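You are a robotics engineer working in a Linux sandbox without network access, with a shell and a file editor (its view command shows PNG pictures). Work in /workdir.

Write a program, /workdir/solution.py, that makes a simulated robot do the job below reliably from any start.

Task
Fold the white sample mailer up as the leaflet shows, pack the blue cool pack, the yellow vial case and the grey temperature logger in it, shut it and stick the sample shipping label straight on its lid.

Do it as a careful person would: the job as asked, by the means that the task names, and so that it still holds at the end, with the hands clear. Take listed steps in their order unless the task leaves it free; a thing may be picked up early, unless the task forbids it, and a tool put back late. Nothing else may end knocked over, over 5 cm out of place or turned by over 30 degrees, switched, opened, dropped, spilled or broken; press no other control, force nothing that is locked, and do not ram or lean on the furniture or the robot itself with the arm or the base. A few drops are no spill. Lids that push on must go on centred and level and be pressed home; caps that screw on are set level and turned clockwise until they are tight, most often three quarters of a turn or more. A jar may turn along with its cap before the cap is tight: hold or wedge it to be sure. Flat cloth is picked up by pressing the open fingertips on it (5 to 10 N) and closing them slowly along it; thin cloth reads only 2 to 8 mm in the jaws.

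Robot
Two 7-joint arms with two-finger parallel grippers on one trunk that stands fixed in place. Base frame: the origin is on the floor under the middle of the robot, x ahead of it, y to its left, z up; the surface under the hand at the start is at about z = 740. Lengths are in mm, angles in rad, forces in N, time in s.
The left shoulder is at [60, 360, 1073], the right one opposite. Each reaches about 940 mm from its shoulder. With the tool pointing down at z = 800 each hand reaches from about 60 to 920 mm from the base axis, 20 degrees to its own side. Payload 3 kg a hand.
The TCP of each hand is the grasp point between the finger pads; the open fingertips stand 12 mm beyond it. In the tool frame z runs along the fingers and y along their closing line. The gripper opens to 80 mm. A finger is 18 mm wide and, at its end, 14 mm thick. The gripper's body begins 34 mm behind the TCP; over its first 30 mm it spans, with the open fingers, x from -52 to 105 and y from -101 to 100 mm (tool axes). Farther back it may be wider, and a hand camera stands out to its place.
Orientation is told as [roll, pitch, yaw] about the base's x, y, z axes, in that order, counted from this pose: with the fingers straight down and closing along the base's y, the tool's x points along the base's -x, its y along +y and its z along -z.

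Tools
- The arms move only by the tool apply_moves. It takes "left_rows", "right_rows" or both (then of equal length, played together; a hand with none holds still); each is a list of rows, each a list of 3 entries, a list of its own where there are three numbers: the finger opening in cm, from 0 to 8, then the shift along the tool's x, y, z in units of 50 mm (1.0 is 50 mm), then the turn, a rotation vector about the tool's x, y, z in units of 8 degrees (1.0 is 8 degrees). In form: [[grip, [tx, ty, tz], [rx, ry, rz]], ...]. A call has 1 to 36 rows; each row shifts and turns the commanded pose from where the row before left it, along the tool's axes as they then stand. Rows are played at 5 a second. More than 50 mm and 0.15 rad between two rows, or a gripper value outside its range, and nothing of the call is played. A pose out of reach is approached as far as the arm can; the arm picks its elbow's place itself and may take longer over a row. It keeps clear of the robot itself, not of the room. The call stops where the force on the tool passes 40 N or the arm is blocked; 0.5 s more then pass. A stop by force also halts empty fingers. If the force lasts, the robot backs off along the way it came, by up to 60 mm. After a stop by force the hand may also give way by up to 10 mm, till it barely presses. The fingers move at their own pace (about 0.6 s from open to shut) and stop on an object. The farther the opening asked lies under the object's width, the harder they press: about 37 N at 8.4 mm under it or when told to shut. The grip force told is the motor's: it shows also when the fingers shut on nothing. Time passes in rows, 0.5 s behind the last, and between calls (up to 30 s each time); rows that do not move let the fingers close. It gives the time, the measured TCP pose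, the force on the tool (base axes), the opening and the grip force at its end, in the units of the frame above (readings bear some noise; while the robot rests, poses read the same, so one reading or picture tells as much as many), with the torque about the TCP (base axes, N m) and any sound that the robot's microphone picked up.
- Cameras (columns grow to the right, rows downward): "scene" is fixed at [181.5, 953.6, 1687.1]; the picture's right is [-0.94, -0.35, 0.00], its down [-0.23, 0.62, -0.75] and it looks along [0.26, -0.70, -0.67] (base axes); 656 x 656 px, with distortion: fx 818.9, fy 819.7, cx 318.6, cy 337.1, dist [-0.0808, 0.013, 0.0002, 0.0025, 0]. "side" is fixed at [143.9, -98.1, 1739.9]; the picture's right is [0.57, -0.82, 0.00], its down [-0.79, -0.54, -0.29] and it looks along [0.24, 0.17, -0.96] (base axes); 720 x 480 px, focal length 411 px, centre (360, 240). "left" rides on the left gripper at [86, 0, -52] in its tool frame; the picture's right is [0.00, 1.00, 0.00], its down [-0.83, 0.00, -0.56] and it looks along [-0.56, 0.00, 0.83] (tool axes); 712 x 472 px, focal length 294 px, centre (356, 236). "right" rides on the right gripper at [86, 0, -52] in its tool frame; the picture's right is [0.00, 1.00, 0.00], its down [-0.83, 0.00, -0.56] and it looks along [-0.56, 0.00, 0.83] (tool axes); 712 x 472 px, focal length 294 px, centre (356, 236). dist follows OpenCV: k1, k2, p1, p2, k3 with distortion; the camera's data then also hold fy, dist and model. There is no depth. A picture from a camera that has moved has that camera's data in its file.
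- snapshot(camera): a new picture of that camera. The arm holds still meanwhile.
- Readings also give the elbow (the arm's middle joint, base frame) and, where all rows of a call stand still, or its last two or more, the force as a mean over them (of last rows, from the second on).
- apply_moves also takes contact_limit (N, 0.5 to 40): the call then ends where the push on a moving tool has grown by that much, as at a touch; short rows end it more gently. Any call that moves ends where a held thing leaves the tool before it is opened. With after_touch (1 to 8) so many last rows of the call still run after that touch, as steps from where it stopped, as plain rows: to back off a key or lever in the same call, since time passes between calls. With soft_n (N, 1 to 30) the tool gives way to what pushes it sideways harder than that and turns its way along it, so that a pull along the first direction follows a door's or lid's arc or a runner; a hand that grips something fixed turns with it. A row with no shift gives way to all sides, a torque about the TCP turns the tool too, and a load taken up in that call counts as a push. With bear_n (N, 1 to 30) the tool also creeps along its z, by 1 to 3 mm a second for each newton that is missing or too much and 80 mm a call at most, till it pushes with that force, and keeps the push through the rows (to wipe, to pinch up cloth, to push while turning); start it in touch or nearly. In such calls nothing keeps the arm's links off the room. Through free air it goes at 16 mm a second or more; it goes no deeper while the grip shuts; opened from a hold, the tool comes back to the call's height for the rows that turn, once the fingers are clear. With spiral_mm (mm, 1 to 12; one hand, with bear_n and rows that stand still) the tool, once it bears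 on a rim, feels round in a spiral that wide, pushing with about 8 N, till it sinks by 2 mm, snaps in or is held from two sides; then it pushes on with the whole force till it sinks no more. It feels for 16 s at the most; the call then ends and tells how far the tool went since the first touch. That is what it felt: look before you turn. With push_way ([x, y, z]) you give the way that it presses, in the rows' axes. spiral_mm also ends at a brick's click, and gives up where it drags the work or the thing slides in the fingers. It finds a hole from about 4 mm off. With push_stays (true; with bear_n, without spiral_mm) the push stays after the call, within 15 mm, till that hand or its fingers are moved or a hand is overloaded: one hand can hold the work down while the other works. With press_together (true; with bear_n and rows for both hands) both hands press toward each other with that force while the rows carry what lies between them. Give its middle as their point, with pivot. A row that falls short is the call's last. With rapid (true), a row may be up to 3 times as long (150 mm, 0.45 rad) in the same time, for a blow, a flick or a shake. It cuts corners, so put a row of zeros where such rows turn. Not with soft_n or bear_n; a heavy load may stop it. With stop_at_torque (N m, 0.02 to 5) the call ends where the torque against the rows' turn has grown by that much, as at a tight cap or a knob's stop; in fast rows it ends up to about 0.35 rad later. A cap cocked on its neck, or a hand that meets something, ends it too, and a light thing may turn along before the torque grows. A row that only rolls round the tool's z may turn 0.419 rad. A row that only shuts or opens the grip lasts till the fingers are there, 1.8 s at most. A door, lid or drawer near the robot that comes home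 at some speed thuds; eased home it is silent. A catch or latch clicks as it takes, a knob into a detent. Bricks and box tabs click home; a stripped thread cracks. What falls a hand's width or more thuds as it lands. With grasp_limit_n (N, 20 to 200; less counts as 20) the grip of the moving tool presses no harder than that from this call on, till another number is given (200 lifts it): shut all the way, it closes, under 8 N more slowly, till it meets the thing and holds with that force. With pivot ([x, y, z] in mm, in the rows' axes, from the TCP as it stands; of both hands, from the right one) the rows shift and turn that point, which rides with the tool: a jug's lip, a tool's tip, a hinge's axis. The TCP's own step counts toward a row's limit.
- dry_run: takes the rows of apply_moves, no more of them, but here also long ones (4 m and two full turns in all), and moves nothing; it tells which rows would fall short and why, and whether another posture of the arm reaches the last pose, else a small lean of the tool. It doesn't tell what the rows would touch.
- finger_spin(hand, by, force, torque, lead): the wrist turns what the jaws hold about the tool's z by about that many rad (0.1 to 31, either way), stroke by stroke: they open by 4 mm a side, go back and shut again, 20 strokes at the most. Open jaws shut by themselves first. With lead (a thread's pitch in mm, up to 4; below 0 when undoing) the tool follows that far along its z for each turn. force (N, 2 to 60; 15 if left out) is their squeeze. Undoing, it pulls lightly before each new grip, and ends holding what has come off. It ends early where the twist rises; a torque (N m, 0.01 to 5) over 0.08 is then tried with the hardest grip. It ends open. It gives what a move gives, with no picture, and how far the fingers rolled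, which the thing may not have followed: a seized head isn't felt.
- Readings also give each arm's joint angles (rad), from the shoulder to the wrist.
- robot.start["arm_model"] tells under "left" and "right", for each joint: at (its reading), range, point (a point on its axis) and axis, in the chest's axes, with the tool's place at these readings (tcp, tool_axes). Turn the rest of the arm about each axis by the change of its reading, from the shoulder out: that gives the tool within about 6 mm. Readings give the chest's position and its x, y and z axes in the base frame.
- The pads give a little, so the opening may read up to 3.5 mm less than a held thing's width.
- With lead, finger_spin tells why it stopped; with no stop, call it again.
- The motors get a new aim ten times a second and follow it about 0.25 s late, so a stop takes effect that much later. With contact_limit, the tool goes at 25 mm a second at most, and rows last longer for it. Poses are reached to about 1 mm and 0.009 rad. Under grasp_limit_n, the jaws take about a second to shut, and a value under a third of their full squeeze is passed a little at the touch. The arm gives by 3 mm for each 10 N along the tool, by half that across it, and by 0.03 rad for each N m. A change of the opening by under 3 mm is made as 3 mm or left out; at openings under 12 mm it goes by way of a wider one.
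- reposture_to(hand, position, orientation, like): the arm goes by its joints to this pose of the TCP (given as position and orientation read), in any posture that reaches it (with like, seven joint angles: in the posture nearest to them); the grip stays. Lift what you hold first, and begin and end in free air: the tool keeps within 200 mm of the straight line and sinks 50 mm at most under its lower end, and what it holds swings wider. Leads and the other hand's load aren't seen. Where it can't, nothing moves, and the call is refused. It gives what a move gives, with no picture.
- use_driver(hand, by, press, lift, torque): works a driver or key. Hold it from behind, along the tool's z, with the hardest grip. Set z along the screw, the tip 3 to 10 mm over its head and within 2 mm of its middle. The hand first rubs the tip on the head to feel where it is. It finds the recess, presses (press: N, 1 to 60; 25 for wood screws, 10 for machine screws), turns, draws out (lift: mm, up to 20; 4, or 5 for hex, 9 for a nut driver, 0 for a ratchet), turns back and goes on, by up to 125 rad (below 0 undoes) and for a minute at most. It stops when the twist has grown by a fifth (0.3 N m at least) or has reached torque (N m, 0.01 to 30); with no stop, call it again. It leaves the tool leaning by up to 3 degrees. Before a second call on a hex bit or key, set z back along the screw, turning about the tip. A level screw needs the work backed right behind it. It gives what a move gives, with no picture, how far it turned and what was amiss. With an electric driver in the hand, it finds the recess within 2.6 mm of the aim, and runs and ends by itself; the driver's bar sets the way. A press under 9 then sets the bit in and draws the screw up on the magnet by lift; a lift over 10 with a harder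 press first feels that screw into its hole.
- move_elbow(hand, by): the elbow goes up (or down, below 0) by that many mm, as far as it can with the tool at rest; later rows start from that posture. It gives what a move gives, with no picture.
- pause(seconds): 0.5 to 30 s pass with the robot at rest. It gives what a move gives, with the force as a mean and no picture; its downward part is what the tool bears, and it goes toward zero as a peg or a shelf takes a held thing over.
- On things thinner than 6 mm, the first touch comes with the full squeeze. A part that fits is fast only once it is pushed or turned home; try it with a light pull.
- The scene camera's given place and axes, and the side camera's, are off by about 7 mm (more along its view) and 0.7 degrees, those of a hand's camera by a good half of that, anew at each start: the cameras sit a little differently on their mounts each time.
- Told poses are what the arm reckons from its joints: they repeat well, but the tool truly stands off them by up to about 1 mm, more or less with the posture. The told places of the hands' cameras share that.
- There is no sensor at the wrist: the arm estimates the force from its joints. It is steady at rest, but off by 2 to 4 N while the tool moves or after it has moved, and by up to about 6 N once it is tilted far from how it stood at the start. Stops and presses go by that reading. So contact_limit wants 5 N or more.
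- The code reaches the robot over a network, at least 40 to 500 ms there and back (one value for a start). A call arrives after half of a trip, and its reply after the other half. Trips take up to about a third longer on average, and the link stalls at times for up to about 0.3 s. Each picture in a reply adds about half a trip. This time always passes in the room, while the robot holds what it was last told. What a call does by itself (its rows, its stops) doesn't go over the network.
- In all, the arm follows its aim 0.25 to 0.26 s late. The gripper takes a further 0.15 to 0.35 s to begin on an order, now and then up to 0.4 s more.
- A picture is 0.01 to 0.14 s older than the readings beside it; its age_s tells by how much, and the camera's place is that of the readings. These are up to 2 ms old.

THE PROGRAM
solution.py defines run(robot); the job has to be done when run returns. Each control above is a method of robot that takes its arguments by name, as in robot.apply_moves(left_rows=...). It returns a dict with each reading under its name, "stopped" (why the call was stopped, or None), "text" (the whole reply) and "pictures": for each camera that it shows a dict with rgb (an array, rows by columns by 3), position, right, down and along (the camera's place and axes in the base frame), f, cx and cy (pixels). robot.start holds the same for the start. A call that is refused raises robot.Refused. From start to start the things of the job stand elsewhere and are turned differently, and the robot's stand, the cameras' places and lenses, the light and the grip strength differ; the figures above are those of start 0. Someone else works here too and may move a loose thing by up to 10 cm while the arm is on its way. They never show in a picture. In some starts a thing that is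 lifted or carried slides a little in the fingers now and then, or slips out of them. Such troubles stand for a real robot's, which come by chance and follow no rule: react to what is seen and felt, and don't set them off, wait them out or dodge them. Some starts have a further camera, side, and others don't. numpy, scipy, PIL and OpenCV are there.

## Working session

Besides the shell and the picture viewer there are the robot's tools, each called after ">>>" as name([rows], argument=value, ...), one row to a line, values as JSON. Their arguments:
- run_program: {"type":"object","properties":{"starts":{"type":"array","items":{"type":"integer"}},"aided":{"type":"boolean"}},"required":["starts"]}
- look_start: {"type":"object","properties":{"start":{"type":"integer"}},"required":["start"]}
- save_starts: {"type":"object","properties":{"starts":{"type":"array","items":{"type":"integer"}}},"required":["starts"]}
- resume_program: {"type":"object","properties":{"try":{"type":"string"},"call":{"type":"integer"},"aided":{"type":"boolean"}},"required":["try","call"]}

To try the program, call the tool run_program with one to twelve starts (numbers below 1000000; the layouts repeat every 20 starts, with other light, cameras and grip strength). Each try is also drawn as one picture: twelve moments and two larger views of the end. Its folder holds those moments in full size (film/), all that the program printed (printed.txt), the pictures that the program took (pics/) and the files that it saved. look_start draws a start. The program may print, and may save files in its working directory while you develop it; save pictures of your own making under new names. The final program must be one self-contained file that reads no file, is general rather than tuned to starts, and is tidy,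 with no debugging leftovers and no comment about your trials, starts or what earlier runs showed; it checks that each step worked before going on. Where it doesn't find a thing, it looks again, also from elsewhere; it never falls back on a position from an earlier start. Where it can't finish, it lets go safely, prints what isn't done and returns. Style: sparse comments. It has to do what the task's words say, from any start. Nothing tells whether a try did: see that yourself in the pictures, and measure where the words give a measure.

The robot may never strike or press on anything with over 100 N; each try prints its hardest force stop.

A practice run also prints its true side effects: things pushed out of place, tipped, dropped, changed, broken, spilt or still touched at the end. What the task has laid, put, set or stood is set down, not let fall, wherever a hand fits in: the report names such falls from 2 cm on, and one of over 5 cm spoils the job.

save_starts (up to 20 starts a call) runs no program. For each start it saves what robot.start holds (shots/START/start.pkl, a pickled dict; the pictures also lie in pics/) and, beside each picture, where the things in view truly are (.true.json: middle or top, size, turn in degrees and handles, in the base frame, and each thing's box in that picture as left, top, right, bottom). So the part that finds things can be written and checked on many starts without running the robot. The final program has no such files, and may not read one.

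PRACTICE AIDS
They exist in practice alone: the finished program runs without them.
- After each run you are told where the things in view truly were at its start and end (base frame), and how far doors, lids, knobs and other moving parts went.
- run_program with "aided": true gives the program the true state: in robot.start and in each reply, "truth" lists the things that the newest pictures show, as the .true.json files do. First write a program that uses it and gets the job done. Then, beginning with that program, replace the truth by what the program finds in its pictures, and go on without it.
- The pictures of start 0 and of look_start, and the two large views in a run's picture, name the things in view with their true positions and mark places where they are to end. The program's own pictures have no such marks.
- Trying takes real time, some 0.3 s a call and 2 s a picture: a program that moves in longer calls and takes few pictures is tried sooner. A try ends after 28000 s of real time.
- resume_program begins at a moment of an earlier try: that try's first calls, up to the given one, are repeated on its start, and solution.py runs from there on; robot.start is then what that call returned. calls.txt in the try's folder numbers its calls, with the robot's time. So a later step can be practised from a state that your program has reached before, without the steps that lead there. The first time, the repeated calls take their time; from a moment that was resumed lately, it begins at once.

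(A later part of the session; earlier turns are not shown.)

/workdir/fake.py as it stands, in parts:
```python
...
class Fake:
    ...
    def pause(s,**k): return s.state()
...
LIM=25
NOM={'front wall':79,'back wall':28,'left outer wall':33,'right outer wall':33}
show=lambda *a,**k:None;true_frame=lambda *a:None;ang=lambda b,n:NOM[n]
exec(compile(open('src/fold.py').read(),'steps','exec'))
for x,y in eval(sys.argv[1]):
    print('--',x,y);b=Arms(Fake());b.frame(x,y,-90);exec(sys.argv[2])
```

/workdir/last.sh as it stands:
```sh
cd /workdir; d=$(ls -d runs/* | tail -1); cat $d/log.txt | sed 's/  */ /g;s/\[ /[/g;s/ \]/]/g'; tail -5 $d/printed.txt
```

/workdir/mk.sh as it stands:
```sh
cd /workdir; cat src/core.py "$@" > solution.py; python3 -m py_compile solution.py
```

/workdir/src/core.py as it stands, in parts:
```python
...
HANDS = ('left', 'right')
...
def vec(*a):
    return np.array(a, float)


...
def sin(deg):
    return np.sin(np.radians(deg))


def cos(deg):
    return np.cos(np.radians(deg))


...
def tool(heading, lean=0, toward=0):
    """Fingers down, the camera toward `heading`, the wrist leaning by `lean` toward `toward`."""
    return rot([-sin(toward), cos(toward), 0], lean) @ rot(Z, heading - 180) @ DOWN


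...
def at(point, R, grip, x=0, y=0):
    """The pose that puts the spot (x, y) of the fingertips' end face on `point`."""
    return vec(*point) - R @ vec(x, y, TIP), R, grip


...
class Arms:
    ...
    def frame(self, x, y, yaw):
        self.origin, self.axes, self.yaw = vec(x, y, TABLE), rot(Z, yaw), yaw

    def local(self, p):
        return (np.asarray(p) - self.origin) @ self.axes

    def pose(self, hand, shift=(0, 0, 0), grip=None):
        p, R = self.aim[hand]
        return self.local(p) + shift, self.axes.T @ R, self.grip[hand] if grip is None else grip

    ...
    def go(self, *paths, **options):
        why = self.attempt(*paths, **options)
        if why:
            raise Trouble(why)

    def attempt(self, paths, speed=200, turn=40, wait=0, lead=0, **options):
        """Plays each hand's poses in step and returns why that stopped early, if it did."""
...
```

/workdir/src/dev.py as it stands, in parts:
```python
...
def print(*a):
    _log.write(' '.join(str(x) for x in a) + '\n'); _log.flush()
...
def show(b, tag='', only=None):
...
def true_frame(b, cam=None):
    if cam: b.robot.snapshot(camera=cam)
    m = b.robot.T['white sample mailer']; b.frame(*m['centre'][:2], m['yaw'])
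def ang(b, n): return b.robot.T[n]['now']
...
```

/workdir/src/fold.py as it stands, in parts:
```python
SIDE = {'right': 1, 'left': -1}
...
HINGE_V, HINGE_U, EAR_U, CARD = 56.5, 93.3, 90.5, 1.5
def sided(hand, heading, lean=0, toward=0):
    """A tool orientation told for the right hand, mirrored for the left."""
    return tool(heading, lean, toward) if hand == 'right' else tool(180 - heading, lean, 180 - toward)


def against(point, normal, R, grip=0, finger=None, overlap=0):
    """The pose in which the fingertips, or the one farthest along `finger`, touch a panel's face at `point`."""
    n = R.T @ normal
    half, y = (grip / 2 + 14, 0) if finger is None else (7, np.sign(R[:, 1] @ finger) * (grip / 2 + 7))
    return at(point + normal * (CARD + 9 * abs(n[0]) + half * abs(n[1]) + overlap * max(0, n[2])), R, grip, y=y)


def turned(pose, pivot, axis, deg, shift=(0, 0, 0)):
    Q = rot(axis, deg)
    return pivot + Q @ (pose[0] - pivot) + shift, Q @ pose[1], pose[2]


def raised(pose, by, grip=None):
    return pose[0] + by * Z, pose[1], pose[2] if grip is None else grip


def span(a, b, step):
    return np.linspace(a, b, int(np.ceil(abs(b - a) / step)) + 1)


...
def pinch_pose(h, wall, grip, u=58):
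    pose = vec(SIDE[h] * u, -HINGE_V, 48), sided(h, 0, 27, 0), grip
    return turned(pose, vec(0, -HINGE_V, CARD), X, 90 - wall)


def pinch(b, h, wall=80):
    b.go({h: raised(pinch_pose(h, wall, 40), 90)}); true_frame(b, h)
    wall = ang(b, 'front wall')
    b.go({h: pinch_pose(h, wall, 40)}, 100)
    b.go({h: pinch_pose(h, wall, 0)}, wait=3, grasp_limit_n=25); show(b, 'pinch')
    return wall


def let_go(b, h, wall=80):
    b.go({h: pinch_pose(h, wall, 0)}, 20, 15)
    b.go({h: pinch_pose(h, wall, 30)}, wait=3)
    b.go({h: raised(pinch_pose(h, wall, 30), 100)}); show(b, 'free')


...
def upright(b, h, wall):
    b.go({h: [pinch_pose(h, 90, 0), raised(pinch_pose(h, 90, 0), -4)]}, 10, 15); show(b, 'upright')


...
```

```bash
cd /workdir; ./last.sh | sed 's/ r\[[^|]*|/ |/' | cut -c1-230; ls runs/039*/pics
```

```text
[1 t=386 (38, 40)] l[-78.5 -5.4 42.4] e[-1.5 2.6 2.4] F[-8 3 8] g40 | box [-3. 3. 1.] y-2.0 t0 bw=88 fw=90 lbe=90 lfe=90 liw=35 llw=1 low=90 l=6 riw=99 row=90 rwt=80
[2 t=388 (34, 32)] l[-79.6 -6.5 35.3] e[-0.6 1.5 3.3] F[-7 2 9] g35 | box [-2. 3. 1.] y-2.0 t0 bw=88 fw=90 lbe=90 lfe=90 liw=45 llw=1 low=90 l=6 riw=99 row=90 rwt=80
[3 t=390 (26, 33)] l[-82.9 -6.4 34.6] e[0.1 1.6 1.6] F[-7 3 7] g28 | box [-1. 3. 1.] y-2.0 t0 bw=88 fw=90 lbe=90 lfe=90 liw=54 llw=1 low=90 l=6 riw=99 row=90 rwt=80
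[4 t=392 (20, 35)] l[-85.5 -7.7 34.5] e[0.5 0.3 -0.5] F[-2 3 0] g23 | box [-2. 2. 2.] y-2.0 t0 bw=88 fw=90 lbe=90 lfe=90 liw=61 llw=1 low=90 l=6 riw=99 row=90 rwt=80
[5 t=395 (14, 37)] l[-87.8 -7.4 35.9] e[1.2 0.6 -1.1] F[-3 2 0] g20 | box [-3. 2. 2.] y-2.0 t0 bw=88 fw=90 lbe=90 lfe=90 liw=74 llw=1 low=90 l=6 riw=99 row=90 rwt=80
[6 t=398 (8, 39)] l[-90.5 -7.7 38.7] e[1.5 0.3 -0.3] F[0 2 1] g17 | box [-4. 2. 3.] y-1.0 t1 bw=88 fw=90 lbe=90 lfe=90 liw=87 llw=1 low=90 l=6 riw=99 row=90 rwt=80
[7 t=400 (4, 39)] l[-93.6 -7.4 39.] e[0.4 0.6 0.] F[-3 2 0] g10 | box [-4. 2. 3.] y-1.0 t1 bw=88 fw=90 lbe=90 lfe=90 liw=109 llw=1 low=90 l=6 riw=99 row=90 rwt=80
[8 t=402 (13, 37)] l[-90.6 -6.3 37.7] e[-1.1 1.7 0.7] F[-6 3 0] g14 | box [-2. 3. 2.] y-2.0 t0 bw=88 fw=90 lbe=90 lfe=90 liw=104 llw=1 low=90 l=6 riw=99 row=90 rwt=80
[9 t=405 (13, 28)] l[-90.4 -6.6 31.8] e[-0.9 1.4 3.8] F[-8 2 7] g14 | box [-2. 3. 1.] y-2.0 t0 bw=88 fw=90 lbe=90 lfe=90 liw=104 llw=1 low=90 l=6 riw=99 row=90 rwt=80
[10 t=407 (13, 25)] l[-90.1 -6.6 28.9] e[-0.6 1.4 3.9] F[-8 1 9] g15 | box [-2. 3. 1.] y-2.0 t0 bw=88 fw=90 lbe=90 lfe=90 liw=104 llw=1 low=90 riw=99 row=90 rwt=80
[11 t=409 (13, 22)] l[-90.1 -6.6 28.5] e[-0.6 1.4 6.5] F[-8 1 16] g15 | box [-2. 3. 1.] y-2.0 t0 bw=88 fw=90 lbe=90 lfe=90 liw=104 llw=1 low=90 riw=99 row=90 rwt=80
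[12 t=411 open] l[-87.6 -7.7 34.1] e[2.4 0.3 0.1] F[0 -1 2] g30 | box [-3. 3. 2.] y-2.0 t0 bw=88 fw=90 lbe=89 lfe=89 liw=84 llw=1 low=88 l=6 riw=99 row=90 rwt=80
[13 t=413] l[-228.8 -7.8 163.3] e[1.2 0.2 -0.7] F[1 1 0] g30 | box [-3. 3. 2.] y-2.0 t0 bw=88 fw=90 lbe=85 lfe=87 liw=59 llw=1 l=6 riw=99 row=90 rwt=80
[16 t=418 free] | box [-1. 6. 1.] y0.0 t0 bw=88 fw=90 liw=59 llw=1 low=52 l=6 riw=99 row=90 rwt=80 tf=12
[19 t=421 end] l[-298. -19.2 251.4] e[2. 0.8 -0.9] F[0 1 0] g80 | box [1. 9. 1.] y2.0 t0 bw=88 fw=90 lfe=87 liw=59 llw=1 lwt=58 l=6 rwt=80 tf=12
[-0.1 -0.2 0.2 2.5 0.1 0.8 -1.5] [0.7 0.2 -0. 2.1 0. 0.9 0.8]
223_left.json
223_left.png
224_right.json
224_right.png
```

```bash
cd /workdir; cat > r.py <<'E'
def main(b):
    b.frame(510,22,-90)
    h='left';s=-1;R=tool(-90)
    b.frame(510,20,-90);b.aim['right']=(b.origin+b.axes@raised(pinch_pose('right',90,0),-4)[0], b.axes@pinch_pose('right',90,0)[1]); b.grip['right']=0
    S = lambda gap, z, g=None: (vec(s * (97 - gap / 2), -8, z), R, gap if g is None else g)
    for a in ((40, 40), (36, 29), (24, 32), (10, 34, 0), (10, 34, 0), (10, 27, 0), (10, 21, 0), (10, 21, 20), (10,18,20)):
        b.attempt({h: S(*a)}, 8, wait=4, grasp_limit_n=200); show(b, a); print(b.read['left_gripper_force'])
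        if 'click' in b.read['text']:
            print({k: v for k, v in b.read.items() if not k.startswith(('left', 'right', 'chest', 'truth', 'text', 'pic'))})
    b.attempt({h: (S(12, 34)[0], R, 30)}, 15, wait=3); show(b, 'open')
    b.go({h: [b.pose(h, (0, 0, 65)), b.pose(h, (s * 140, 0, 130))]}); show(b)
    let_go(b,'right',90)
    b.go({'left':at((-300,-20,240),tool(180),80),'right':at((0,-20,230),tool(-90),80)})
E
./mk.sh src/dev.py src/fold.py r.py
```

```text
(no output)
```

>>> resume_program(try="037_start11", call=160, aided=true)

```text
start 11: the program ran to its end; ended at 416 s after 17 calls; force stops 1, the hardest at 40 N; side effects: none; picture: runs/040_start11/film.png
truly, at the start (base frame, mm): white sample mailer middle [461.0, -40.0, 741.0], turned -95.0 degrees; blue cool pack middle [453.0, 276.0, 748.0], turned -2.0 degrees; white sample mailer inside top [465.0, -40.0, 743.0], turned -95.0 degrees; yellow vial case middle [680.0, 150.0, 749.0], turned -160.0 degrees; grey temperature logger middle [466.0, -414.0, 748.0], turned 57.0 degrees; sample shipping label middle [649.0, -354.0, 815.0], turned -106.0 degrees; white sample mailer left back ear middle [553.0, 68.0, 741.0], turned to 0.0 degrees (shut 90.0, open 0.0); white sample mailer left lid wing middle [639.0, 50.0, 741.0], turned to 0.0 degrees (shut 90.0, open 0.0); white sample mailer left inner wall middle [475.0, 146.0, 741.0], turned to 0.0 degrees (shut 90.0, open 0.0); white sample mailer left wall top middle [473.0, 115.0, 741.0], turned to 0.0 degrees (shut 90.0, open 0.0); white sample mailer left outer wall middle [470.0, 82.0, 741.0], turned to -0.0 degrees (shut 90.0, open 0.0); label feeder middle [690.0, -366.0, 777.0], turned -106.0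 degrees; white sample mailer right inner wall middle [446.0, -226.0, 741.0], turned to 0.0 degrees (shut 90.0, open 0.0); white sample mailer right wall top middle [448.0, -194.0, 741.0], turned to 0.0 degrees (shut 90.0, open 0.0); white sample mailer right back ear middle [535.0, -161.0, 741.0], turned to 0.0 degrees (shut 90.0, open 0.0); white sample mailer lid middle [630.0, -53.0, 741.0], turned to -0.0 degrees (shut 90.0, open 0.0)
truly, at the end (base frame, mm): white sample mailer middle [523.0, 16.0, 741.0], turned -86.0 degrees; blue cool pack middle [453.0, 276.0, 748.0], turned -2.0 degrees; white sample mailer inside top [527.0, 16.0, 743.0], turned -86.0 degrees; yellow vial case middle [660.0, 121.0, 749.0], turned -160.0 degrees; grey temperature logger middle [466.0, -414.0, 748.0], turned 57.0 degrees; sample shipping label middle [649.0, -354.0, 815.0], turned -106.0 degrees; white sample mailer tuck flap middle [562.0, 18.0, 933.0], turned to 11.9 degrees (shut 90.0, open 0.0); white sample mailer lid middle [575.0, 19.0, 854.0], turned to 6.1 degrees (shut 90.0, open 0.0); white sample mailer left lid wing middle [567.0, 122.0, 855.0], turned to 1.3 degrees (shut 90.0, open 0.0); white sample mailer right lid wing middle [582.0, -84.0, 855.0], turned to 0.0 degrees (shut 90.0, open 0.0); white sample mailer left wall top middle [517.0, 106.0, 799.0], turned to 93.1 degrees (shut 90.0, open 0.0); white sample mailer right wall top middle [529.0, -74.0, 800.0], turned to 80.4 degrees (shut 90.0, open 0.0); white sample mailer front wall middle [467.0, 12.0, 770.0], turned to 90.2 degrees (shut 90.0, open 0.0); white sample mailer left inner wall middle [517.0, 102.0, 771.0], turned to 86.2 degrees (shut 90.0, open 0.0); white sample mailer back wall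 middle [579.0, 19.0, 771.0], turned to 89.4 degrees (shut 90.0, open 0.0); white sample mailer left outer wall middle [516.0, 109.0, 771.0], turned to 89.5 degrees (shut 90.0, open 0.0)
truly, parts that move: white sample mailer left back ear turns from 90 (shut) to 0 (open) degrees: 0 at the start, 0 to 0 on the way, 0 at the end; white sample mailer left lid wing turns from 90 (shut) to 0 (open) degrees: 0 at the start, 0 to 1.4 on the way, 1.3 at the end; white sample mailer left inner wall turns from 90 (shut) to 0 (open) degrees: 0 at the start, 0 to 109.6 on the way, 86.2 at the end; white sample mailer left wall top turns from 90 (shut) to 0 (open) degrees: 0 at the start, 0 to 99.2 on the way, 93.1 at the end; white sample mailer left outer wall turns from 90 (shut) to 0 (open) degrees: -0 at the start, -0 to 90.4 on the way, 89.5 at the end; white sample mailer right inner wall turns from 90 (shut) to 0 (open) degrees: 0 at the start, 0 to 98.8 on the way, 98.8 at the end; white sample mailer right wall top turns from 90 (shut) to 0 (open) degrees: 0 at the start, 0 to 80.4 on the way, 80.4 at the end; white sample mailer right back ear turns from 90 (shut) to 0 (open) degrees: 0 at the start, 0 to 0 on the way, 0 at the end
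```

```bash
cd /workdir; ./last.sh | sed 's/ r\[[^|]*|/ |/' | cut -c1-230; ls runs/040*/pics
```

```text
[1 t=386 (40, 40)] l[-78.3 -5.8 41.8] e[-1.3 2.2 1.8] F[-7 2 8] g41 | box [-4. 3. 1.] y-2.0 t0 bw=88 fw=90 lfe=90 liw=34 llw=1 low=90 lwt=98 riw=99 row=90 rwt=80
4.7
[2 t=389 (36, 29)] l[-80. -6.5 30.8] e[-1. 1.5 1.8] F[-7 1 9] g37 | box [-3. 3. 1.] y-2.0 t0 bw=88 fw=90 lfe=90 liw=46 llw=1 low=90 lwt=99 riw=99 row=90 rwt=80
5.0
[3 t=391 (24, 32)] l[-84.7 -7.4 30.4] e[0.3 0.6 -1.6] F[-3 2 2] g26 | box [-2. 2. 1.] y-2.0 t0 bw=88 fw=90 lfe=90 liw=60 llw=1 low=90 lwt=99 riw=99 row=90 rwt=80
7.8
[4 t=394 (10, 34, 0)] l[-92.9 -7.6 33.3] e[-0.9 0.4 -0.7] F[-4 2 1] g9 | box [-2. 2. 2.] y-2.0 t0 bw=88 fw=90 lfe=90 liw=110 llw=1 low=90 lwt=70 riw=99 row=90 rwt=80
31.9
[5 t=396 (10, 34, 0)] l[-93. -8. 33.3] e[-1. 0. -0.7] F[-4 1 3] g9 | box [-3. 2. 2.] y-1.0 t0 bw=88 fw=90 lfe=90 liw=109 llw=1 low=90 lwt=71 riw=99 row=90 rwt=80
32.2
[6 t=398 (10, 27, 0)] l[-92.9 -7.9 33.2] e[-0.9 0.1 6.2] F[-8 -4 20] g9 | box [-3. 2. 1.] y-1.0 t0 bw=88 fw=90 lfe=90 liw=109 llw=1 low=90 lwt=71 riw=99 row=90 rwt=80
31.8
[7 t=400 (10, 21, 0)] l[-92.7 -7.8 32.5] e[-0.7 0.2 11.5] F[-11 -10 34] g9 | box [-2. 2. 1.] y-1.0 t0 bw=88 fw=90 lfe=90 liw=105 llw=1 low=90 lwt=75 riw=99 row=90 rwt=80
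32.2
 ! 8 heard: click, click / stopped in row 1 (left hand): the force on the tool passed its limit at 40 N 
[8 t=401 (10, 21, 20)] l[-89. -7.7 26.3] e[0. 0. 0.] F[1 1 2] g20 | box [-2. 3. 2.] y-2.0 t0 bw=89 fw=90 lfe=90 liw=86 llw=1 low=90 lwt=93 riw=99 row=90 rwt=80
0.1
{'stopped': 'stopped in row 1 (left hand): the force on the tool passed its limit at 40 N (the readings are from after the stop); the commanded pose is now the measured one', 'clock': 401.2, 'heard': 'click, click', 'stops so far'
[9 t=404 (10, 18, 20)] l[-89.4 -7.3 26.2] e[2.6 0.7 8.2] F[4 -3 22] g20 | box [-2. 3. 2.] y-2.0 t0 bw=89 fw=90 lfe=90 liw=86 llw=1 low=90 lwt=93 riw=99 row=90 rwt=80
0.1
[10 t=406 open] l[-91.1 -7.9 33.8] e[-0.1 0.1 -0.2] F[0 0 0] g30 | box [-2. 3. 2.] y-2.0 t0 bw=89 fw=90 lfe=90 liw=86 llw=1 low=90 lwt=93 riw=99 row=90 rwt=80
[11 t=408] l[-231.1 -7.2 163.5] e[-0.1 0.8 -0.5] F[0 1 -1] g30 | box [-2. 3. 2.] y-2.0 t0 bw=89 fw=90 lfe=90 liw=86 llw=1 l=6 riw=99 row=90 rwt=80
[14 t=412 free] | box [3. 10. 1.] y2.0 t0 bw=89 fw=90 llw=1 lwt=93 l=6 riw=99 row=90 rwt=80 tf=12
[17 t=416 end] l[-300.6 -17.9 251.7] e[-0.6 2.1 -0.6] F[1 0 1] g80 | box [4. 13. 1.] y4.0 t0 bw=89 fw=90 liw=86 llw=1 low=90 lwt=93 l=6 rwt=80 tf=12
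[-0. -0.2 0.1 2.5 0.1 0.8 -1.5] [0.7 0.2 0. 2.1 0. 0.9 0.8]
221_left.json
221_left.png
222_right.json
222_right.png
```

```bash
cd /workdir; python3 - <<'E'
import json
t=json.load(open('shots/11/pics/000_scene.true.json')) if 0 else None
import glob
f=sorted(glob.glob('shots/11/**/*.true.json',recursive=True));print(f)
for x in f[:4]:
    d=json.load(open(x))
    for t in (d if isinstance(d,list) else d.get('things',d)):
        if any(k in t['name'] for k in ('pack','case','logger','label','leaf')): print({k:v for k,v in t.items() if k!='box'})
    print()
E
cat lay.py; sed -n 173,177p runs/040_start11/calls.txt
```

```text
['shots/11/pics/000_left.true.json', 'shots/11/pics/000_right.true.json', 'shots/11/pics/000_scene.true.json', 'shots/11/pics/000_side.true.json']
{'name': 'blue cool pack', 'centre': [453.0, 276.0, 748.0], 'size': [89.0, 50.0, 17.0], 'yaw': -2.0, 'tilt': 0, 'foot_top_z': [740.0, 757.0]}
{'name': 'yellow vial case', 'centre': [680.0, 150.0, 749.0], 'size': [72.0, 46.0, 18.0], 'yaw': -160.0, 'tilt': 0, 'foot_top_z': [740.0, 758.0]}
{'name': 'grey temperature logger', 'centre': [466.0, -414.0, 748.0], 'size': [66.0, 36.0, 16.0], 'yaw': 57.0, 'tilt': 0, 'foot_top_z': [740.0, 756.0]}
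{'name': 'sample shipping label', 'centre': [649.0, -354.0, 815.0], 'size': [70.0, 80.0, 0.0], 'yaw': -106.0, 'tilt': 0, 'foot_top_z': [814.0, 816.0]}
{'name': 'label feeder', 'centre': [690.0, -366.0, 777.0], 'size': [120.0, 118.0, 75.0], 'yaw': -106.0, 'tilt': 0, 'foot_top_z': [740.0, 815.0]}

{'name': 'blue cool pack', 'centre': [453.0, 276.0, 748.0], 'size': [89.0, 50.0, 17.0], 'yaw': -2.0, 'tilt': 0, 'foot_top_z': [740.0, 757.0]}
{'name': 'yellow vial case', 'centre': [680.0, 150.0, 749.0], 'size': [72.0, 46.0, 18.0], 'yaw': -160.0, 'tilt': 0, 'foot_top_z': [740.0, 758.0]}
{'name': 'grey temperature logger', 'centre': [466.0, -414.0, 748.0], 'size': [66.0, 36.0, 16.0], 'yaw': 57.0, 'tilt': 0, 'foot_top_z': [740.0, 756.0]}
{'name': 'sample shipping label', 'centre': [649.0, -354.0, 815.0], 'size': [70.0, 80.0, 0.0], 'yaw': -106.0, 'tilt': 0, 'foot_top_z': [814.0, 816.0]}
{'name': 'label feeder', 'centre': [690.0, -366.0, 777.0], 'size': [120.0, 118.0, 75.0], 'yaw': -106.0, 'tilt': 0, 'foot_top_z': [740.0, 815.0]}

{'name': 'blue cool pack', 'centre': [453.0, 276.0, 748.0], 'size': [89.0, 50.0, 17.0], 'yaw': -2.0, 'tilt': 0, 'foot_top_z': [740.0, 757.0]}
{'name': 'yellow vial case', 'centre': [680.0, 150.0, 749.0], 'size': [72.0, 46.0, 18.0], 'yaw': -160.0, 'tilt': 0, 'foot_top_z': [740.0, 758.0]}
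{'name': 'grey temperature logger', 'centre': [466.0, -414.0, 748.0], 'size': [66.0, 36.0, 16.0], 'yaw': 57.0, 'tilt': 0, 'foot_top_z': [740.0, 756.0]}
{'name': 'sample shipping label', 'centre': [649.0, -354.0, 815.0], 'size': [70.0, 80.0, 0.0], 'yaw': -106.0, 'tilt': 0, 'foot_top_z': [814.0, 816.0]}
{'name': 'label feeder', 'centre': [690.0, -366.0, 777.0], 'size': [120.0, 118.0, 75.0], 'yaw': -106.0, 'tilt': 0, 'foot_top_z': [740.0, 815.0]}

{'name': 'blue cool pack', 'centre': [453.0, 276.0, 748.0], 'size': [89.0, 50.0, 17.0], 'yaw': -2.0, 'tilt': 0, 'foot_top_z': [740.0, 757.0]}
{'name': 'yellow vial case', 'centre': [680.0, 150.0, 749.0], 'size': [72.0, 46.0, 18.0], 'yaw': -160.0, 'tilt': 0, 'foot_top_z': [740.0, 758.0]}
{'name': 'grey temperature logger', 'centre': [466.0, -414.0, 748.0], 'size': [66.0, 36.0, 16.0], 'yaw': 57.0, 'tilt': 0, 'foot_top_z': [740.0, 756.0]}
{'name': 'sample shipping label', 'centre': [649.0, -354.0, 815.0], 'size': [70.0, 80.0, 0.0], 'yaw': -106.0, 'tilt': 0, 'foot_top_z': [814.0, 816.0]}
{'name': 'label feeder', 'centre': [690.0, -366.0, 777.0], 'size': [120.0, 118.0, 75.0], 'yaw': -106.0, 'tilt': 0, 'foot_top_z': [740.0, 815.0]}

import json,glob,pickle,numpy as np,cv2
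def truth(s):
    T={}
    for f in glob.glob(f'shots/{s}/pics/*.true.json'):
        for t in json.load(open(f))['things']: T[t['name']]=t
    return T
OUT=[(-142,-113),(142,-113),(142,-58),(216,-53),(216,53),(142,58),(142,113),(82,114),(131,165),(131,200),(82,220),(77,275),(-77,275),(-82,220),(-131,200),(-131,165),(-82,114),(-142,113),(-142,58),(-216,53),(-216,-53),(-142,-58)]
if __name__=='__main__':
    tiles=[]
    for s in range(20):
        T=truth(s);im=np.full((300,380,3),255,np.uint8);k=1/3.2
        px=lambda P:np.stack([190-P[:,1]*k,300-(P[:,0]-150)*k],1).astype(np.int32)
        def poly(t,P,col):
            a=np.radians(t['yaw']);R=np.array([[np.cos(a),-np.sin(a)],[np.sin(a),np.cos(a)]])
            cv2.polylines(im,[px(np.array(P)@R.T+t.get('centre',t.get('top'))[:2])],True,col,1)
        for x in range(200,1100,100): cv2.line(im,(0,int(300-(x-150)*k)),(380,int(300-(x-150)*k)),(235,235,235) if x!=500 else (200,255,200))
        cv2.line(im,(190,0),(190,300),(200,255,200))
        for n,t in T.items():
            if n=='white sample mailer': poly(t,OUT,(0,0,0))
            elif 'pivot' not in t and 'size' in t and 'yaw' in t:
                w,h=t['size'][:2];poly(t,[(-w/2,-h/2),(w/2,-h/2),(w/2,h/2),(-w/2,h/2)],(255,0,0) if 'blue' in n else (0,180,220) if 'yellow' in n else (0,0,255) if 'label' in n else (90,90,90))
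        cv2.putText(im,str(s),(5,20),0,0.6,(0,0,0),2);cv2.rectangle(im,(0,0),(379,299),(0,0,0));tiles.append(im)
    cv2.imwrite('v/lay.png',np.vstack([np.hstack(tiles[i*4:i*4+4]) for i in range(5)]))
    s=pickle.load(open('shots/3/start.pkl','rb'));print(s['arm_model']['left']);print(s['arm_model'].keys());print(s['text'][:1500])
173 411.4 s apply_moves
174 412.5 s apply_moves
175 416.1 s apply_moves
176 416.2 s snapshot
177 416.4 s snapshot
```

View /workdir/runs/040_start11/pics/222_right.png

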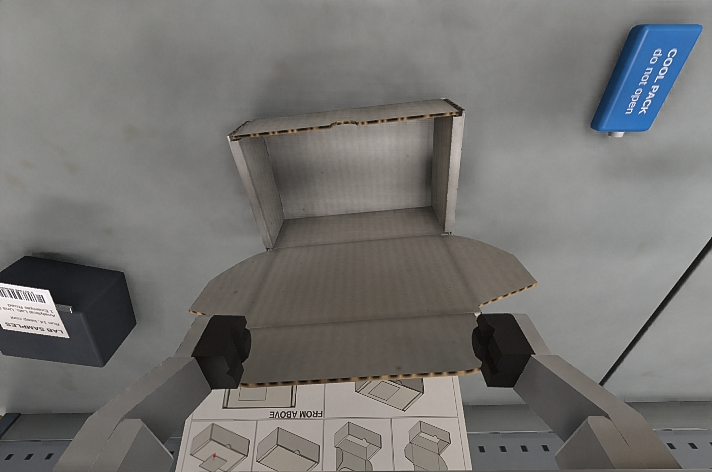

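```bash
cd /workdir; cat > src/pack.py <<'E'


ITEMS = {'blue cool pack': (89, 50, 17), 'yellow vial case': (72, 46, 18), 'grey temperature logger': (66, 36, 16)}
AHEAD = 14


def pick(b, h, name, x, y, heading):
    """Takes an item across its width, a little toward the end that `heading` points to."""
    width = ITEMS[name][1]
    b.frame(x, y, heading + 90)
    P = lambda z, grip: at((0, -AHEAD, z), tool(-90), grip)
    b.go({h: [raised(b.pose(h), max(0, 250 - b.pose(h)[0][2])), P(240, 80), P(40, 80)]}); show(b)
    b.go({h: P(7, 80)}, 60)
    b.go({h: P(7, 0)}, wait=4, grasp_limit_n=25); show(b, 'grasp'); print(b.read[h + '_gripper_force'])
    b.go({h: [P(30, 0), P(240, 0)]}, 120); show(b, 'lifted')


def lay(b, h, name, side):
    width = ITEMS[name][1]
    if side:
        inner = vec(side * (71 - width), 0, 4.5)
        pose = turned(at(inner + (side * width / 2, -AHEAD, 7), tool(-90), 0), inner, -side * Y, 19)
    else:
        pose = at((2, -AHEAD, 22.5), tool(-90), 0)
    over = (pose[0] + (-side * 10, -10, 75), pose[1], 0)
    b.go({h: [(over[0] + (0, -70, 150), tool(-90), 0), (over[0] + (0, -30, 20), over[1], 0), over]}); show(b)
    b.go({h: [(pose[0] + (-side * 6, 0, 15), pose[1], 0)]}, 60)
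    b.go({h: pose}, 20); show(b, 'down')
    b.go({h: (*pose[:2], width + 7)}, wait=3); show(b, 'open')
    b.go({h: [(over[0], over[1], width + 7)]}, 60)
    b.go({h: [(over[0] + (0, -70, 150), tool(-90), 80)]}); show(b)
E
cat > r.py <<'E'
def main(b):
    for c in ('scene','side'): b.robot.snapshot(camera=c)
    T=b.robot.T
    b.go({'right':at((300,-20,240),tool(-90),80)})
    for h,n,side,hd in (('left','blue cool pack',-1,178),('left','yellow vial case',1,20),('right','grey temperature logger',0,237)):
        pick(b,h,n,*T[n]['centre'][:2],hd)
        true_frame(b,h); lay(b,h,n,side)
        b.robot.snapshot(camera=h); true_frame(b)
        for m in ITEMS: print(m,b.local(T[m]['centre']),T[m]['yaw']-b.yaw,T[m]['tilt'])
        b.go({h:at((SIDE[h]*300,-20,240),tool(-90),80)})
E
./mk.sh src/dev.py src/fold.py src/pack.py r.py
```

```text
(no output)
```

>>> resume_program(try="040_start11", call=175, aided=true)

```text
start 11: the program ran to its end; ended at 498 s after 44 calls; force stops 1, the hardest at 40 N; side effects: none; picture: runs/041_start11/film.png
truly, at the start (base frame, mm): white sample mailer middle [461.0, -40.0, 741.0], turned -95.0 degrees; blue cool pack middle [453.0, 276.0, 748.0], turned -2.0 degrees; white sample mailer inside top [465.0, -40.0, 743.0], turned -95.0 degrees; yellow vial case middle [680.0, 150.0, 749.0], turned -160.0 degrees; grey temperature logger middle [466.0, -414.0, 748.0], turned 57.0 degrees; sample shipping label middle [649.0, -354.0, 815.0], turned -106.0 degrees; white sample mailer left back ear middle [553.0, 68.0, 741.0], turned to 0.0 degrees (shut 90.0, open 0.0); white sample mailer left lid wing middle [639.0, 50.0, 741.0], turned to 0.0 degrees (shut 90.0, open 0.0); white sample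 mailer left inner wall middle [475.0, 146.0, 741.0], turned to 0.0 degrees (shut 90.0, open 0.0); white sample mailer left wall top middle [473.0, 115.0, 741.0], turned to 0.0 degrees (shut 90.0, open 0.0); white sample mailer left outer wall middle [470.0, 82.0, 741.0], turned to -0.0 degrees (shut 90.0, open 0.0); label feeder middle [690.0, -366.0, 777.0], turned -106.0 degrees; white sample mailer right inner wall middle [446.0, -226.0, 741.0], turned to 0.0 degrees (shut 90.0, open 0.0); white sample mailer right wall top middle [448.0, -194.0, 741.0], turned to 0.0 degrees (shut 90.0, open 0.0); white sample mailer right back ear middle [535.0, -161.0, 741.0], turned to 0.0 degrees (shut 90.0, open 0.0); white sample mailer lid middle [630.0, -53.0, 741.0], turned to -0.0 degrees (shut 90.0, open 0.0)
truly, at the end (base frame, mm): white sample mailer middle [530.0, 2.0, 741.0], turned -87.0 degrees; blue cool pack middle [527.0, 48.0, 751.0], turned 4.0 degrees; white sample mailer inside top [534.0, 2.0, 743.0], turned -87.0 degrees; yellow vial case middle [537.0, -42.0, 752.0], turned 3.0 degrees; grey temperature logger middle [530.0, 0.0, 751.0], turned 3.0 degrees; sample shipping label middle [649.0, -354.0, 815.0], turned -106.0 degrees; white sample mailer left lid wing middle [576.0, 107.0, 855.0], turned to 1.3 degrees (shut 90.0, open 0.0); white sample mailer right lid wing middle [587.0, -99.0, 855.0], turned to 0.0 degrees (shut 90.0, open 0.0); label feeder middle [690.0, -366.0, 777.0], turned -106.0 degrees; white sample mailer right wall top middle [535.0, -88.0, 800.0], turned to 80.4 degrees (shut 90.0, open 0.0); white sample mailer left wall top middle [525.0, 92.0, 799.0], turned to 92.8 degrees (shut 90.0, open 0.0); white sample mailer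 right outer wall middle [535.0, -92.0, 771.0], turned to 89.6 degrees (shut 90.0, open 0.0); white sample mailer left outer wall middle [525.0, 95.0, 771.0], turned to 89.5 degrees (shut 90.0, open 0.0); white sample mailer right inner wall middle [534.0, -85.0, 772.0], turned to 98.8 degrees (shut 90.0, open 0.0); white sample mailer left inner wall middle [525.0, 88.0, 771.0], turned to 86.5 degrees (shut 90.0, open 0.0); white sample mailer left back ear middle [557.0, 93.0, 769.0], turned to 89.5 degrees (shut 90.0, open 0.0)
truly, parts that move: white sample mailer left back ear turns from 90 (shut) to 0 (open) degrees: 0 at the start, 0 to 89.5 on the way, 89.5 at the end; white sample mailer left lid wing turns from 90 (shut) to 0 (open) degrees: 0 at the start, 0 to 1.4 on the way, 1.3 at the end; white sample mailer left inner wall turns from 90 (shut) to 0 (open) degrees: 0 at the start, 0 to 109.6 on the way, 86.5 at the end; white sample mailer left wall top turns from 90 (shut) to 0 (open) degrees: 0 at the start, 0 to 99.2 on the way, 92.8 at the end; white sample mailer left outer wall turns from 90 (shut) to 0 (open) degrees: -0 at the start, -0 to 90.4 on the way, 89.5 at the end; white sample mailer right inner wall turns from 90 (shut) to 0 (open) degrees: 0 at the start, 0 to 98.8 on the way, 98.8 at the end; white sample mailer right wall top turns from 90 (shut) to 0 (open) degrees: 0 at the start, 0 to 80.4 on the way, 80.4 at the end; white sample mailer right back ear turns from 90 (shut) to 0 (open) degrees: 0 at the start, 0 to 89.5 on the way, 89.5 at the end
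```

```bash
cd /workdir; ./last.sh | sed 's/ bw=.*//' | cut -c1-230; ls runs/041*/pics
```

```text
[4 t=423] l[-1.3 -13.2 52.1] e[-1.3 0.8 -0.2] F[1 1 0] g80 | box [257.4 79. 1.] y6.0 t0
[6 t=427 grasp] l[-0.9 -12.7 18.9] e[-0.9 1.3 -0.4] F[1 0 -1] g50 | box [257.4 79. 1.] y6.0 t0
25.7
[7 t=429 lifted] l[-0.5 -14.1 251.5] e[-0.5 -0.1 -0.8] F[0 1 0] g50 | box [257.4 79. 1.] y6.0 t0 lfe=90 liw=86 llw=1 low=90 lwt=93 row=90 rwt=80 tf=12
[9 t=432] l[-28.4 -23.5 104.] e[-0.1 0.5 -1.9] F[-2 0 -1] g50 | box [0. 0. 1.] y0.0 t0
[11 t=436 down] l[-39.6 -13. 29.2] e[-1.2 1. -1.7] F[1 1 -1] g50 | box [0. 0. 2.] y0.0 t0
[12 t=437 open] l[-39.5 -13.1 29.3] e[-1.2 0.9 -1.6] F[1 1 0] g58 | box [0. 0. 1.] y0.0 t0
[14 t=441] l[-29.2 -93. 253.7] e[-0.8 1. -2.2] F[-1 2 -1] g80 | box [0. 0. 1.] y0.0 t0 fw=90 liw=86 llw=1 low=90 lwt=93 l=6 riw=99 rwt=80 tf=12
blue cool pack [-44.1 0.1 11.] 91.0 0
yellow vial case [-95.2 144. 9.] -74.0 0
grey temperature logger [425. -86.9 8.] 143.0 0
[17 t=449] l[0.3 -15.8 52.8] e[0.3 -1.8 0.5] F[-1 0 2] g80 | box [-51.8 164.7 1.] y164.0 t0
[19 t=453 grasp] l[1. -15.9 19.2] e[1. -1.9 -0.1] F[-1 1 0] g45 | box [-67.4 162.9 1.] y163.0 t0
24.9
[20 t=456 lifted] l[1.1 -14.6 251.8] e[1.1 -0.6 -0.5] F[0 0 0] g45 | box [-67.4 162.9 1.] y163.0 t0
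[22 t=462] l[29.6 -23. 103.3] e[-0.8 1. -1.9] F[1 0 -1] g45 | box [0. 0. 1.] y0.0 t0
[24 t=465 down] l[39. -12.5 28.5] e[-1.5 1.5 -1.7] F[0 -1 -1] g45 | box [0. 0. 1.] y0.0 t0
[25 t=467 open] l[38.9 -12.6 28.1] e[-1.6 1.4 -2.1] F[0 -1 0] g53 | box [0. 0. 1.] y0.0 t0
[27 t=470] l[29.4 -93.1 252.4] e[-1.1 0.9 -2.8] F[0 0 -1] g80 | box [0. 0. 1.] y0.0 t0
blue cool pack [-46.1 -0.6 11.] 91.0 0
yellow vial case [44.3 4.7 12.] 90.0 0
grey temperature logger [412.1 -85.7 8.] 144.0 0
[30 t=476] r[-0.4 -14.9 51.3] e[-0.4 -0.9 -1.] F[1 -3 2] g80 | box [-172.9 383.7 1.] y-54.0 t0 liw=86 llw=1 low=90 lwt=93 l=5 riw=99 row=90 rwt=80 tf=12
[32 t=480 grasp] r[-0.6 -14.6 18.2] e[-0.6 -0.6 -1.1] F[1 0 1] g35 | box [-172.9 383.7 1.] y-54.0 t0 liw=86 llw=1 low=90 lwt=93 l=5 riw=99 row=90 rwt=80 tf=12
25.4
[33 t=483 lifted] r[-0.5 -15.1 251.1] e[-0.5 -1.1 -1.2] F[0 -2 1] g35 | box [-172.9 383.7 1.] y-54.0 t0
[35 t=487] r[1.9 -23.7 110.1] e[-0.1 0.3 0.3] F[2 1 1] g35 | box [0. 0. 1.] y0.0 t0
[37 t=490 down] r[1.7 -13.5 34.5] e[-0.3 0.5 -0.3] F[2 2 1] g35 | box [0. 0. 1.] y0.0 t0
[38 t=492 open] r[1.8 -13.5 34.5] e[-0.2 0.5 -0.3] F[2 2 1] g43 | box [0. 0. 1.] y0.0 t0
[40 t=495] r[2.6 -94.2 259.5] e[0.6 -0.2 -0.3] F[2 0 0] g80 | box [0. 0. 1.] y0.0 t0 fw=90 liw=86 llw=1 lwt=93 l=5 riw=99 row=90 rwt=80 tf=12
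blue cool pack [-46.1 -0.6 11.] 91.0 0
yellow vial case [44.3 4.7 12.] 90.0 0
grey temperature logger [2. -0.1 11.] 90.0 0
[44 t=498 end] r[300.5 -20.9 251.9] e[0.5 -0.9 -0.4] F[3 0 2] g80 | box [0. 0. 1.] y0.0 t0 lbe=90 liw=86 llw=1 low=90 lwt=93 riw=99 row=90 rwt=80
[-0. -0.2 0.2 2.5 0. 0.8 0.1] [0.4 -0.1 -0.3 2.4 -0. 0.8 0.1]
222_scene.json
222_scene.png
223_side.json
223_side.png
229_left.json
229_left.png
237_left.json
237_left.png
243_left.json
243_left.png
251_left.json
251_left.png
257_right.json
257_right.png
265_right.json
265_right.png
267_left.json
267_left.png
268_right.json
268_right.png
```

```bash
cd /workdir; python3 - <<'E'
s=open('src/fold.py').read()
s=s.replace("""    b.go({h: raised(pinch_pose(h, wall, 40), 90)}); true_frame(b, h)
    wall = ang(b, 'front wall')
    b.go({h: pinch_pose(h, wall, 40)}, 100)
""","""    b.go({h: moved(pinch_pose(h, wall, 40), 0, -35, 90)}); true_frame(b, h)
    wall = ang(b, 'front wall')
    b.go({h: [raised(pinch_pose(h, wall, 40), 35), pinch_pose(h, wall, 40)]}, 100)
""").replace("""    b.go({h: raised(pinch_pose(h, wall, 30), 100)}); show(b, 'free')
""","""    b.go({h: [raised(pinch_pose(h, wall, 30), 32), moved(pinch_pose(h, wall, 30), 0, -35, 100)]}); show(b, 'free')
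""").replace("""def span(a""","""def moved(pose, *by):
    return pose[0] + by, pose[1], pose[2]


def span(a""")
open('src/fold.py','w').write(s)
E
cat > src/lid.py <<'E'


LID_HINGE = vec(0, HINGE_V, 59.5)


def wing_pose(h, gap, grip=None):
    """Fingers from the side, the rear one flat behind the upright lid."""
    return at((SIDE[h] * 56, HINGE_V + 2.5 - gap / 2, 104), sided(h, 180, 78, 0), gap if grip is None else grip)


def fold_wing(b, h):
    s, R = SIDE[h], wing_pose(h, 80)[1]
    def W(a):
        d, n = vec(s * cos(a), -sin(a), 0), vec(s * sin(a), cos(a), 0)
        return against(vec(s * 82, HINGE_V, 104) + np.interp(a, (45, 110), (36, 32)) * d, n, R, 80, finger=-Y)
    b.go({h: [moved(W(-25), s * 90, -60, 110), moved(W(-25), s * 70, 0, 0), W(-25)]}, 150, 60); show(b)
    for A in ((-10, 0, 15), (30, 45), (60, 75, 90), (105, 120, 135, 145)):
        b.go({h: [W(a) for a in A]}, 40); show(b, A[-1])
    gap = HINGE_V + 2.5 - (b.pose(h)[0][1] - 40)
    b.go({h: [moved(wing_pose(h, k), 0, k - gap, 0) for k in span(80, gap, 8)]}, 25); show(b, 'straddle')
    b.attempt({h: [wing_pose(h, 14), wing_pose(h, 7, 0)]}, 10, wait=4, grasp_limit_n=25); show(b, 'flat')
    b.go({h: raised(b.pose(h), -2)}, 10); show(b)


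def fold_tuck(b):
    R, top = tool(0), vec(30, HINGE_V, 169.5)
    def T(a):
        return against(top + 35 * vec(0, -sin(a), cos(a)), vec(0, cos(a), sin(a)), R, 80, finger=-Y)
    b.go({'right': [moved(T(-20), 60, -120, 60), raised(T(-20), 50), T(-20)]}); show(b)
    for A in ((-10, 0, 15), (30, 45), (60, 75, 90), (105, 120, 135)):
        b.go({'right': [T(a) for a in A]}, 40); show(b, A[-1])
    p = b.pose('right')[0]
    gap = HINGE_V + 2.5 - (p[1] - 40)
    S = lambda k, front: (vec(p[0], front + k / 2, p[2]), R, k)
    b.go({'right': [S(k, p[1] - 40) for k in span(80, gap, 8)]}, 25); show(b, 'straddle')
    b.attempt({'right': S(TUCK, HINGE_V + 2.5 - TUCK)}, 10, wait=4, grasp_limit_n=25); show(b, 'flat')
    b.robot.pause(seconds=8)
    b.attempt({'right': S(70, HINGE_V - 45)}, 30, wait=2)
    b.go({'right': [raised(b.pose('right'), 70), moved(b.pose('right'), 170, -40, 70)]}); show(b, 'rest')


def crease_lid(b):
    P = lambda h, a, grip=0: turned(raised(wing_pose(h, 7, grip), -2), LID_HINGE, X, a)
    for A in ((10, 20), (30, 40)):
        b.go({h: [P(h, a) for a in A] for h in HANDS}, 30, 20); show(b, A[-1])
    b.robot.pause(seconds=8)
    b.go({h: [P(h, a) for a in (30, 20)] for h in HANDS}, 30, 20); show(b)
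    b.attempt({h: P(h, 20, 60) for h in HANDS}, wait=4); show(b, 'open')
    b.go({h: [moved(P(h, 20, 60), SIDE[h] * 50, 0, 0), moved(P(h, 20, 60), SIDE[h] * 120, 0, 30)] for h in HANDS}, 60); show(b, 'rest')


def shut(b, h='right'):
    s = SIDE[h]
    def frame(l):
        return vec(0, -sin(l), cos(l)), vec(0, cos(l), sin(l))
    def P(l, gap, r, lean=25):
        along, out = frame(l)
        R = sided(h, 0, lean, -90)
        return at(LID_HINGE + r * along + CARD * out, R, gap, y=np.sign(R[1, 1]) * gap / 2)
    def G(l, tuck, reach, lean=25):
        along, out = frame(l)
        front = LID_HINGE + 110 * along + reach * frame(l + tuck)[0] + CARD * frame(l + tuck)[1]
        gap = (CARD - (front - LID_HINGE) @ out) / (vec(0, cos(lean), sin(lean)) @ out)
        R = sided(h, 0, lean, -90)
        return at(front, R, gap, y=-np.sign(R[1, 1]) * gap / 2)
    l = ang(b, 'lid') + ang(b, 'back wall') - 90
    b.go({h: [raised(P(l - 8, 80, 85), 90), P(l - 8, 80, 85)]}); show(b)
    for A in ((l, 30), (40,), (50,), (56,)):
        b.go({h: [P(a, 80, 82) for a in A]}, 30); show(b, A[-1])
    for a in ((56, 95, 34), (56, 108, 34), (57, 120, 34), (62, 117, 33), (67, 112, 31), (72, 106, 27)):
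        b.attempt({h: G(*a)}, 15, wait=1); show(b, a)
    b.attempt({h: P(72, 70, 80)}, 30); show(b)
    for a in ((78, 70, 84, 16), (84, 70, 88, 10), (90, 70, 90, 10), (92, 70, 90, 10)):
        b.attempt({h: P(*a)}, 15); show(b, a)
    b.go({h: raised(b.pose(h), 100)}, 60); b.robot.pause(seconds=3); show(b, 'shut')
TUCK=12
E
cat > r.py <<'E'
def main(b):
    b.go({'left':at((-300,-20,240),tool(-90),80),'right':at((200,-60,200),tool(0),40)})
    w=pinch(b,'right',90);upright(b,'right',w)
    fold_wing(b,'left');let_go(b,'right',90)
    fold_tuck(b);fold_wing(b,'right');crease_lid(b)
    b.go({'left':at((-300,-20,240),tool(-90),80),'right':[moved(b.pose('right'),0,0,150),at((40,-60,260),tool(0),80)]})
    true_frame(b,'right');show(b)
    shut(b)
E
./mk.sh src/dev.py src/fold.py src/pack.py src/lid.py r.py
sed -i "s#exec(compile(open('src/fold.py').read(),'steps','exec'))#exec(compile(''.join(open('src/'+f+'.py').read() for f in ('fold','pack','lid'))+open('r.py').read(),'steps','exec'))#; s/NOM={/NOM={'lid':20,/" fake.py; sed -i "s/'back wall':28/'back wall':90/; s/'front wall':79/'front wall':90/" fake.py; sed -i 's/^for x,y in eval/Fake.Refused=Exception\nfor x,y in eval/; s/b=Arms(Fake())/b=Arms(Fake())/' fake.py; python3 fake.py "[(530,0),(430,0)]" "main(b)" 2>&1 | tail -30; sed -n 216,220p runs/041_start11/calls.txt
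```

```text
-- 530 0
-- 430 0
216 495.3 s snapshot
217 497.6 s apply_moves
218 497.7 s snapshot
219 497.8 s snapshot
```

>>> resume_program(try="041_start11", call=217, aided=true)

```text
start 11: the program ran to its end; ended at 633 s after 64 calls; force stops 4, the hardest at 43 N; side effects: none; picture: runs/042_start11/film.png
truly, at the start (base frame, mm): white sample mailer middle [461.0, -40.0, 741.0], turned -95.0 degrees; blue cool pack middle [453.0, 276.0, 748.0], turned -2.0 degrees; white sample mailer inside top [465.0, -40.0, 743.0], turned -95.0 degrees; yellow vial case middle [680.0, 150.0, 749.0], turned -160.0 degrees; grey temperature logger middle [466.0, -414.0, 748.0], turned 57.0 degrees; sample shipping label middle [649.0, -354.0, 815.0], turned -106.0 degrees; white sample mailer left back ear middle [553.0, 68.0, 741.0], turned to 0.0 degrees (shut 90.0, open 0.0); white sample mailer left lid wing middle [639.0, 50.0, 741.0], turned to 0.0 degrees (shut 90.0, open 0.0); white sample mailer left inner wall middle [475.0, 146.0, 741.0], turned to 0.0 degrees (shut 90.0, open 0.0); white sample mailer left wall top middle [473.0, 115.0, 741.0], turned to 0.0 degrees (shut 90.0, open 0.0); white sample mailer left outer wall middle [470.0, 82.0, 741.0], turned to -0.0 degrees (shut 90.0, open 0.0); label feeder middle [690.0, -366.0, 777.0], turned -106.0 degrees; white sample mailer right inner wall middle [446.0, -226.0, 741.0], turned to 0.0 degrees (shut 90.0, open 0.0); white sample mailer right wall top middle [448.0, -194.0, 741.0], turned to 0.0 degrees (shut 90.0, open 0.0); white sample mailer right back ear middle [535.0, -161.0, 741.0], turned to 0.0 degrees (shut 90.0, open 0.0); white sample mailer lid middle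 [630.0, -53.0, 741.0], turned to -0.0 degrees (shut 90.0, open 0.0)
truly, at the end (base frame, mm): white sample mailer middle [615.0, -7.0, 741.0], turned -95.0 degrees; blue cool pack middle [452.0, 279.0, 748.0], turned -2.0 degrees; white sample mailer inside top [619.0, -7.0, 743.0], turned -95.0 degrees; yellow vial case middle [462.0, -78.0, 749.0], turned 24.0 degrees; grey temperature logger middle [523.0, -5.0, 748.0], turned -7.0 degrees; sample shipping label middle [649.0, -354.0, 815.0], turned -106.0 degrees; white sample mailer tuck flap middle [584.0, -4.0, 878.0], turned to 79.7 degrees (shut 90.0, open 0.0); white sample mailer lid middle [638.0, -9.0, 844.0], turned to 33.8 degrees (shut 90.0, open 0.0); white sample mailer right lid wing middle [614.0, -84.0, 833.0], turned to 103.2 degrees (shut 90.0, open 0.0); white sample mailer left lid wing middle [628.0, 70.0, 833.0], turned to 103.3 degrees (shut 90.0, open 0.0); white sample mailer front wall middle [558.0, -1.0, 770.0], turned to 90.0 degrees (shut 90.0, open 0.0); white sample mailer right wall top middle [606.0, -96.0, 800.0], turned to 80.3 degrees (shut 90.0, open 0.0); white sample mailer left wall top middle [623.0, 83.0, 799.0], turned to 92.9 degrees (shut 90.0, open 0.0); white sample mailer back wall middle [670.0, -12.0, 771.0], turned to 91.3 degrees (shut 90.0, open 0.0); white sample mailer right inner wall middle [607.0, -93.0, 772.0], turned to 98.9 degrees (shut 90.0, open 0.0); white sample mailer left inner wall middle [623.0, 79.0, 771.0], turned to 86.4 degrees (shut 90.0, open 0.0)
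truly, parts that move: white sample mailer left back ear turns from 90 (shut) to 0 (open) degrees: 0 at the start, 0 to 89.5 on the way, 89.5 at the end; white sample mailer left lid wing turns from 90 (shut) to 0 (open) degrees: 0 at the start, 0 to 172 on the way, 103.3 at the end; white sample mailer left inner wall turns from 90 (shut) to 0 (open) degrees: 0 at the start, 0 to 86.4 on the way, 86.4 at the end; white sample mailer left wall top turns from 90 (shut) to 0 (open) degrees: 0 at the start, 0 to 93.1 on the way, 92.9 at the end; white sample mailer left outer wall turns from 90 (shut) to 0 (open) degrees: -0 at the start, -0 to 89.7 on the way, 89.5 at the end; white sample mailer right inner wall turns from 90 (shut) to 0 (open) degrees: 0 at the start, 0 to 98.9 on the way, 98.9 at the end; white sample mailer right wall top turns from 90 (shut) to 0 (open) degrees: 0 at the start, 0 to 80.4 on the way, 80.3 at the end; white sample mailer right back ear turns from 90 (shut) to 0 (open) degrees: 0 at the start, 0 to 0 on the way, 0 at the end
```

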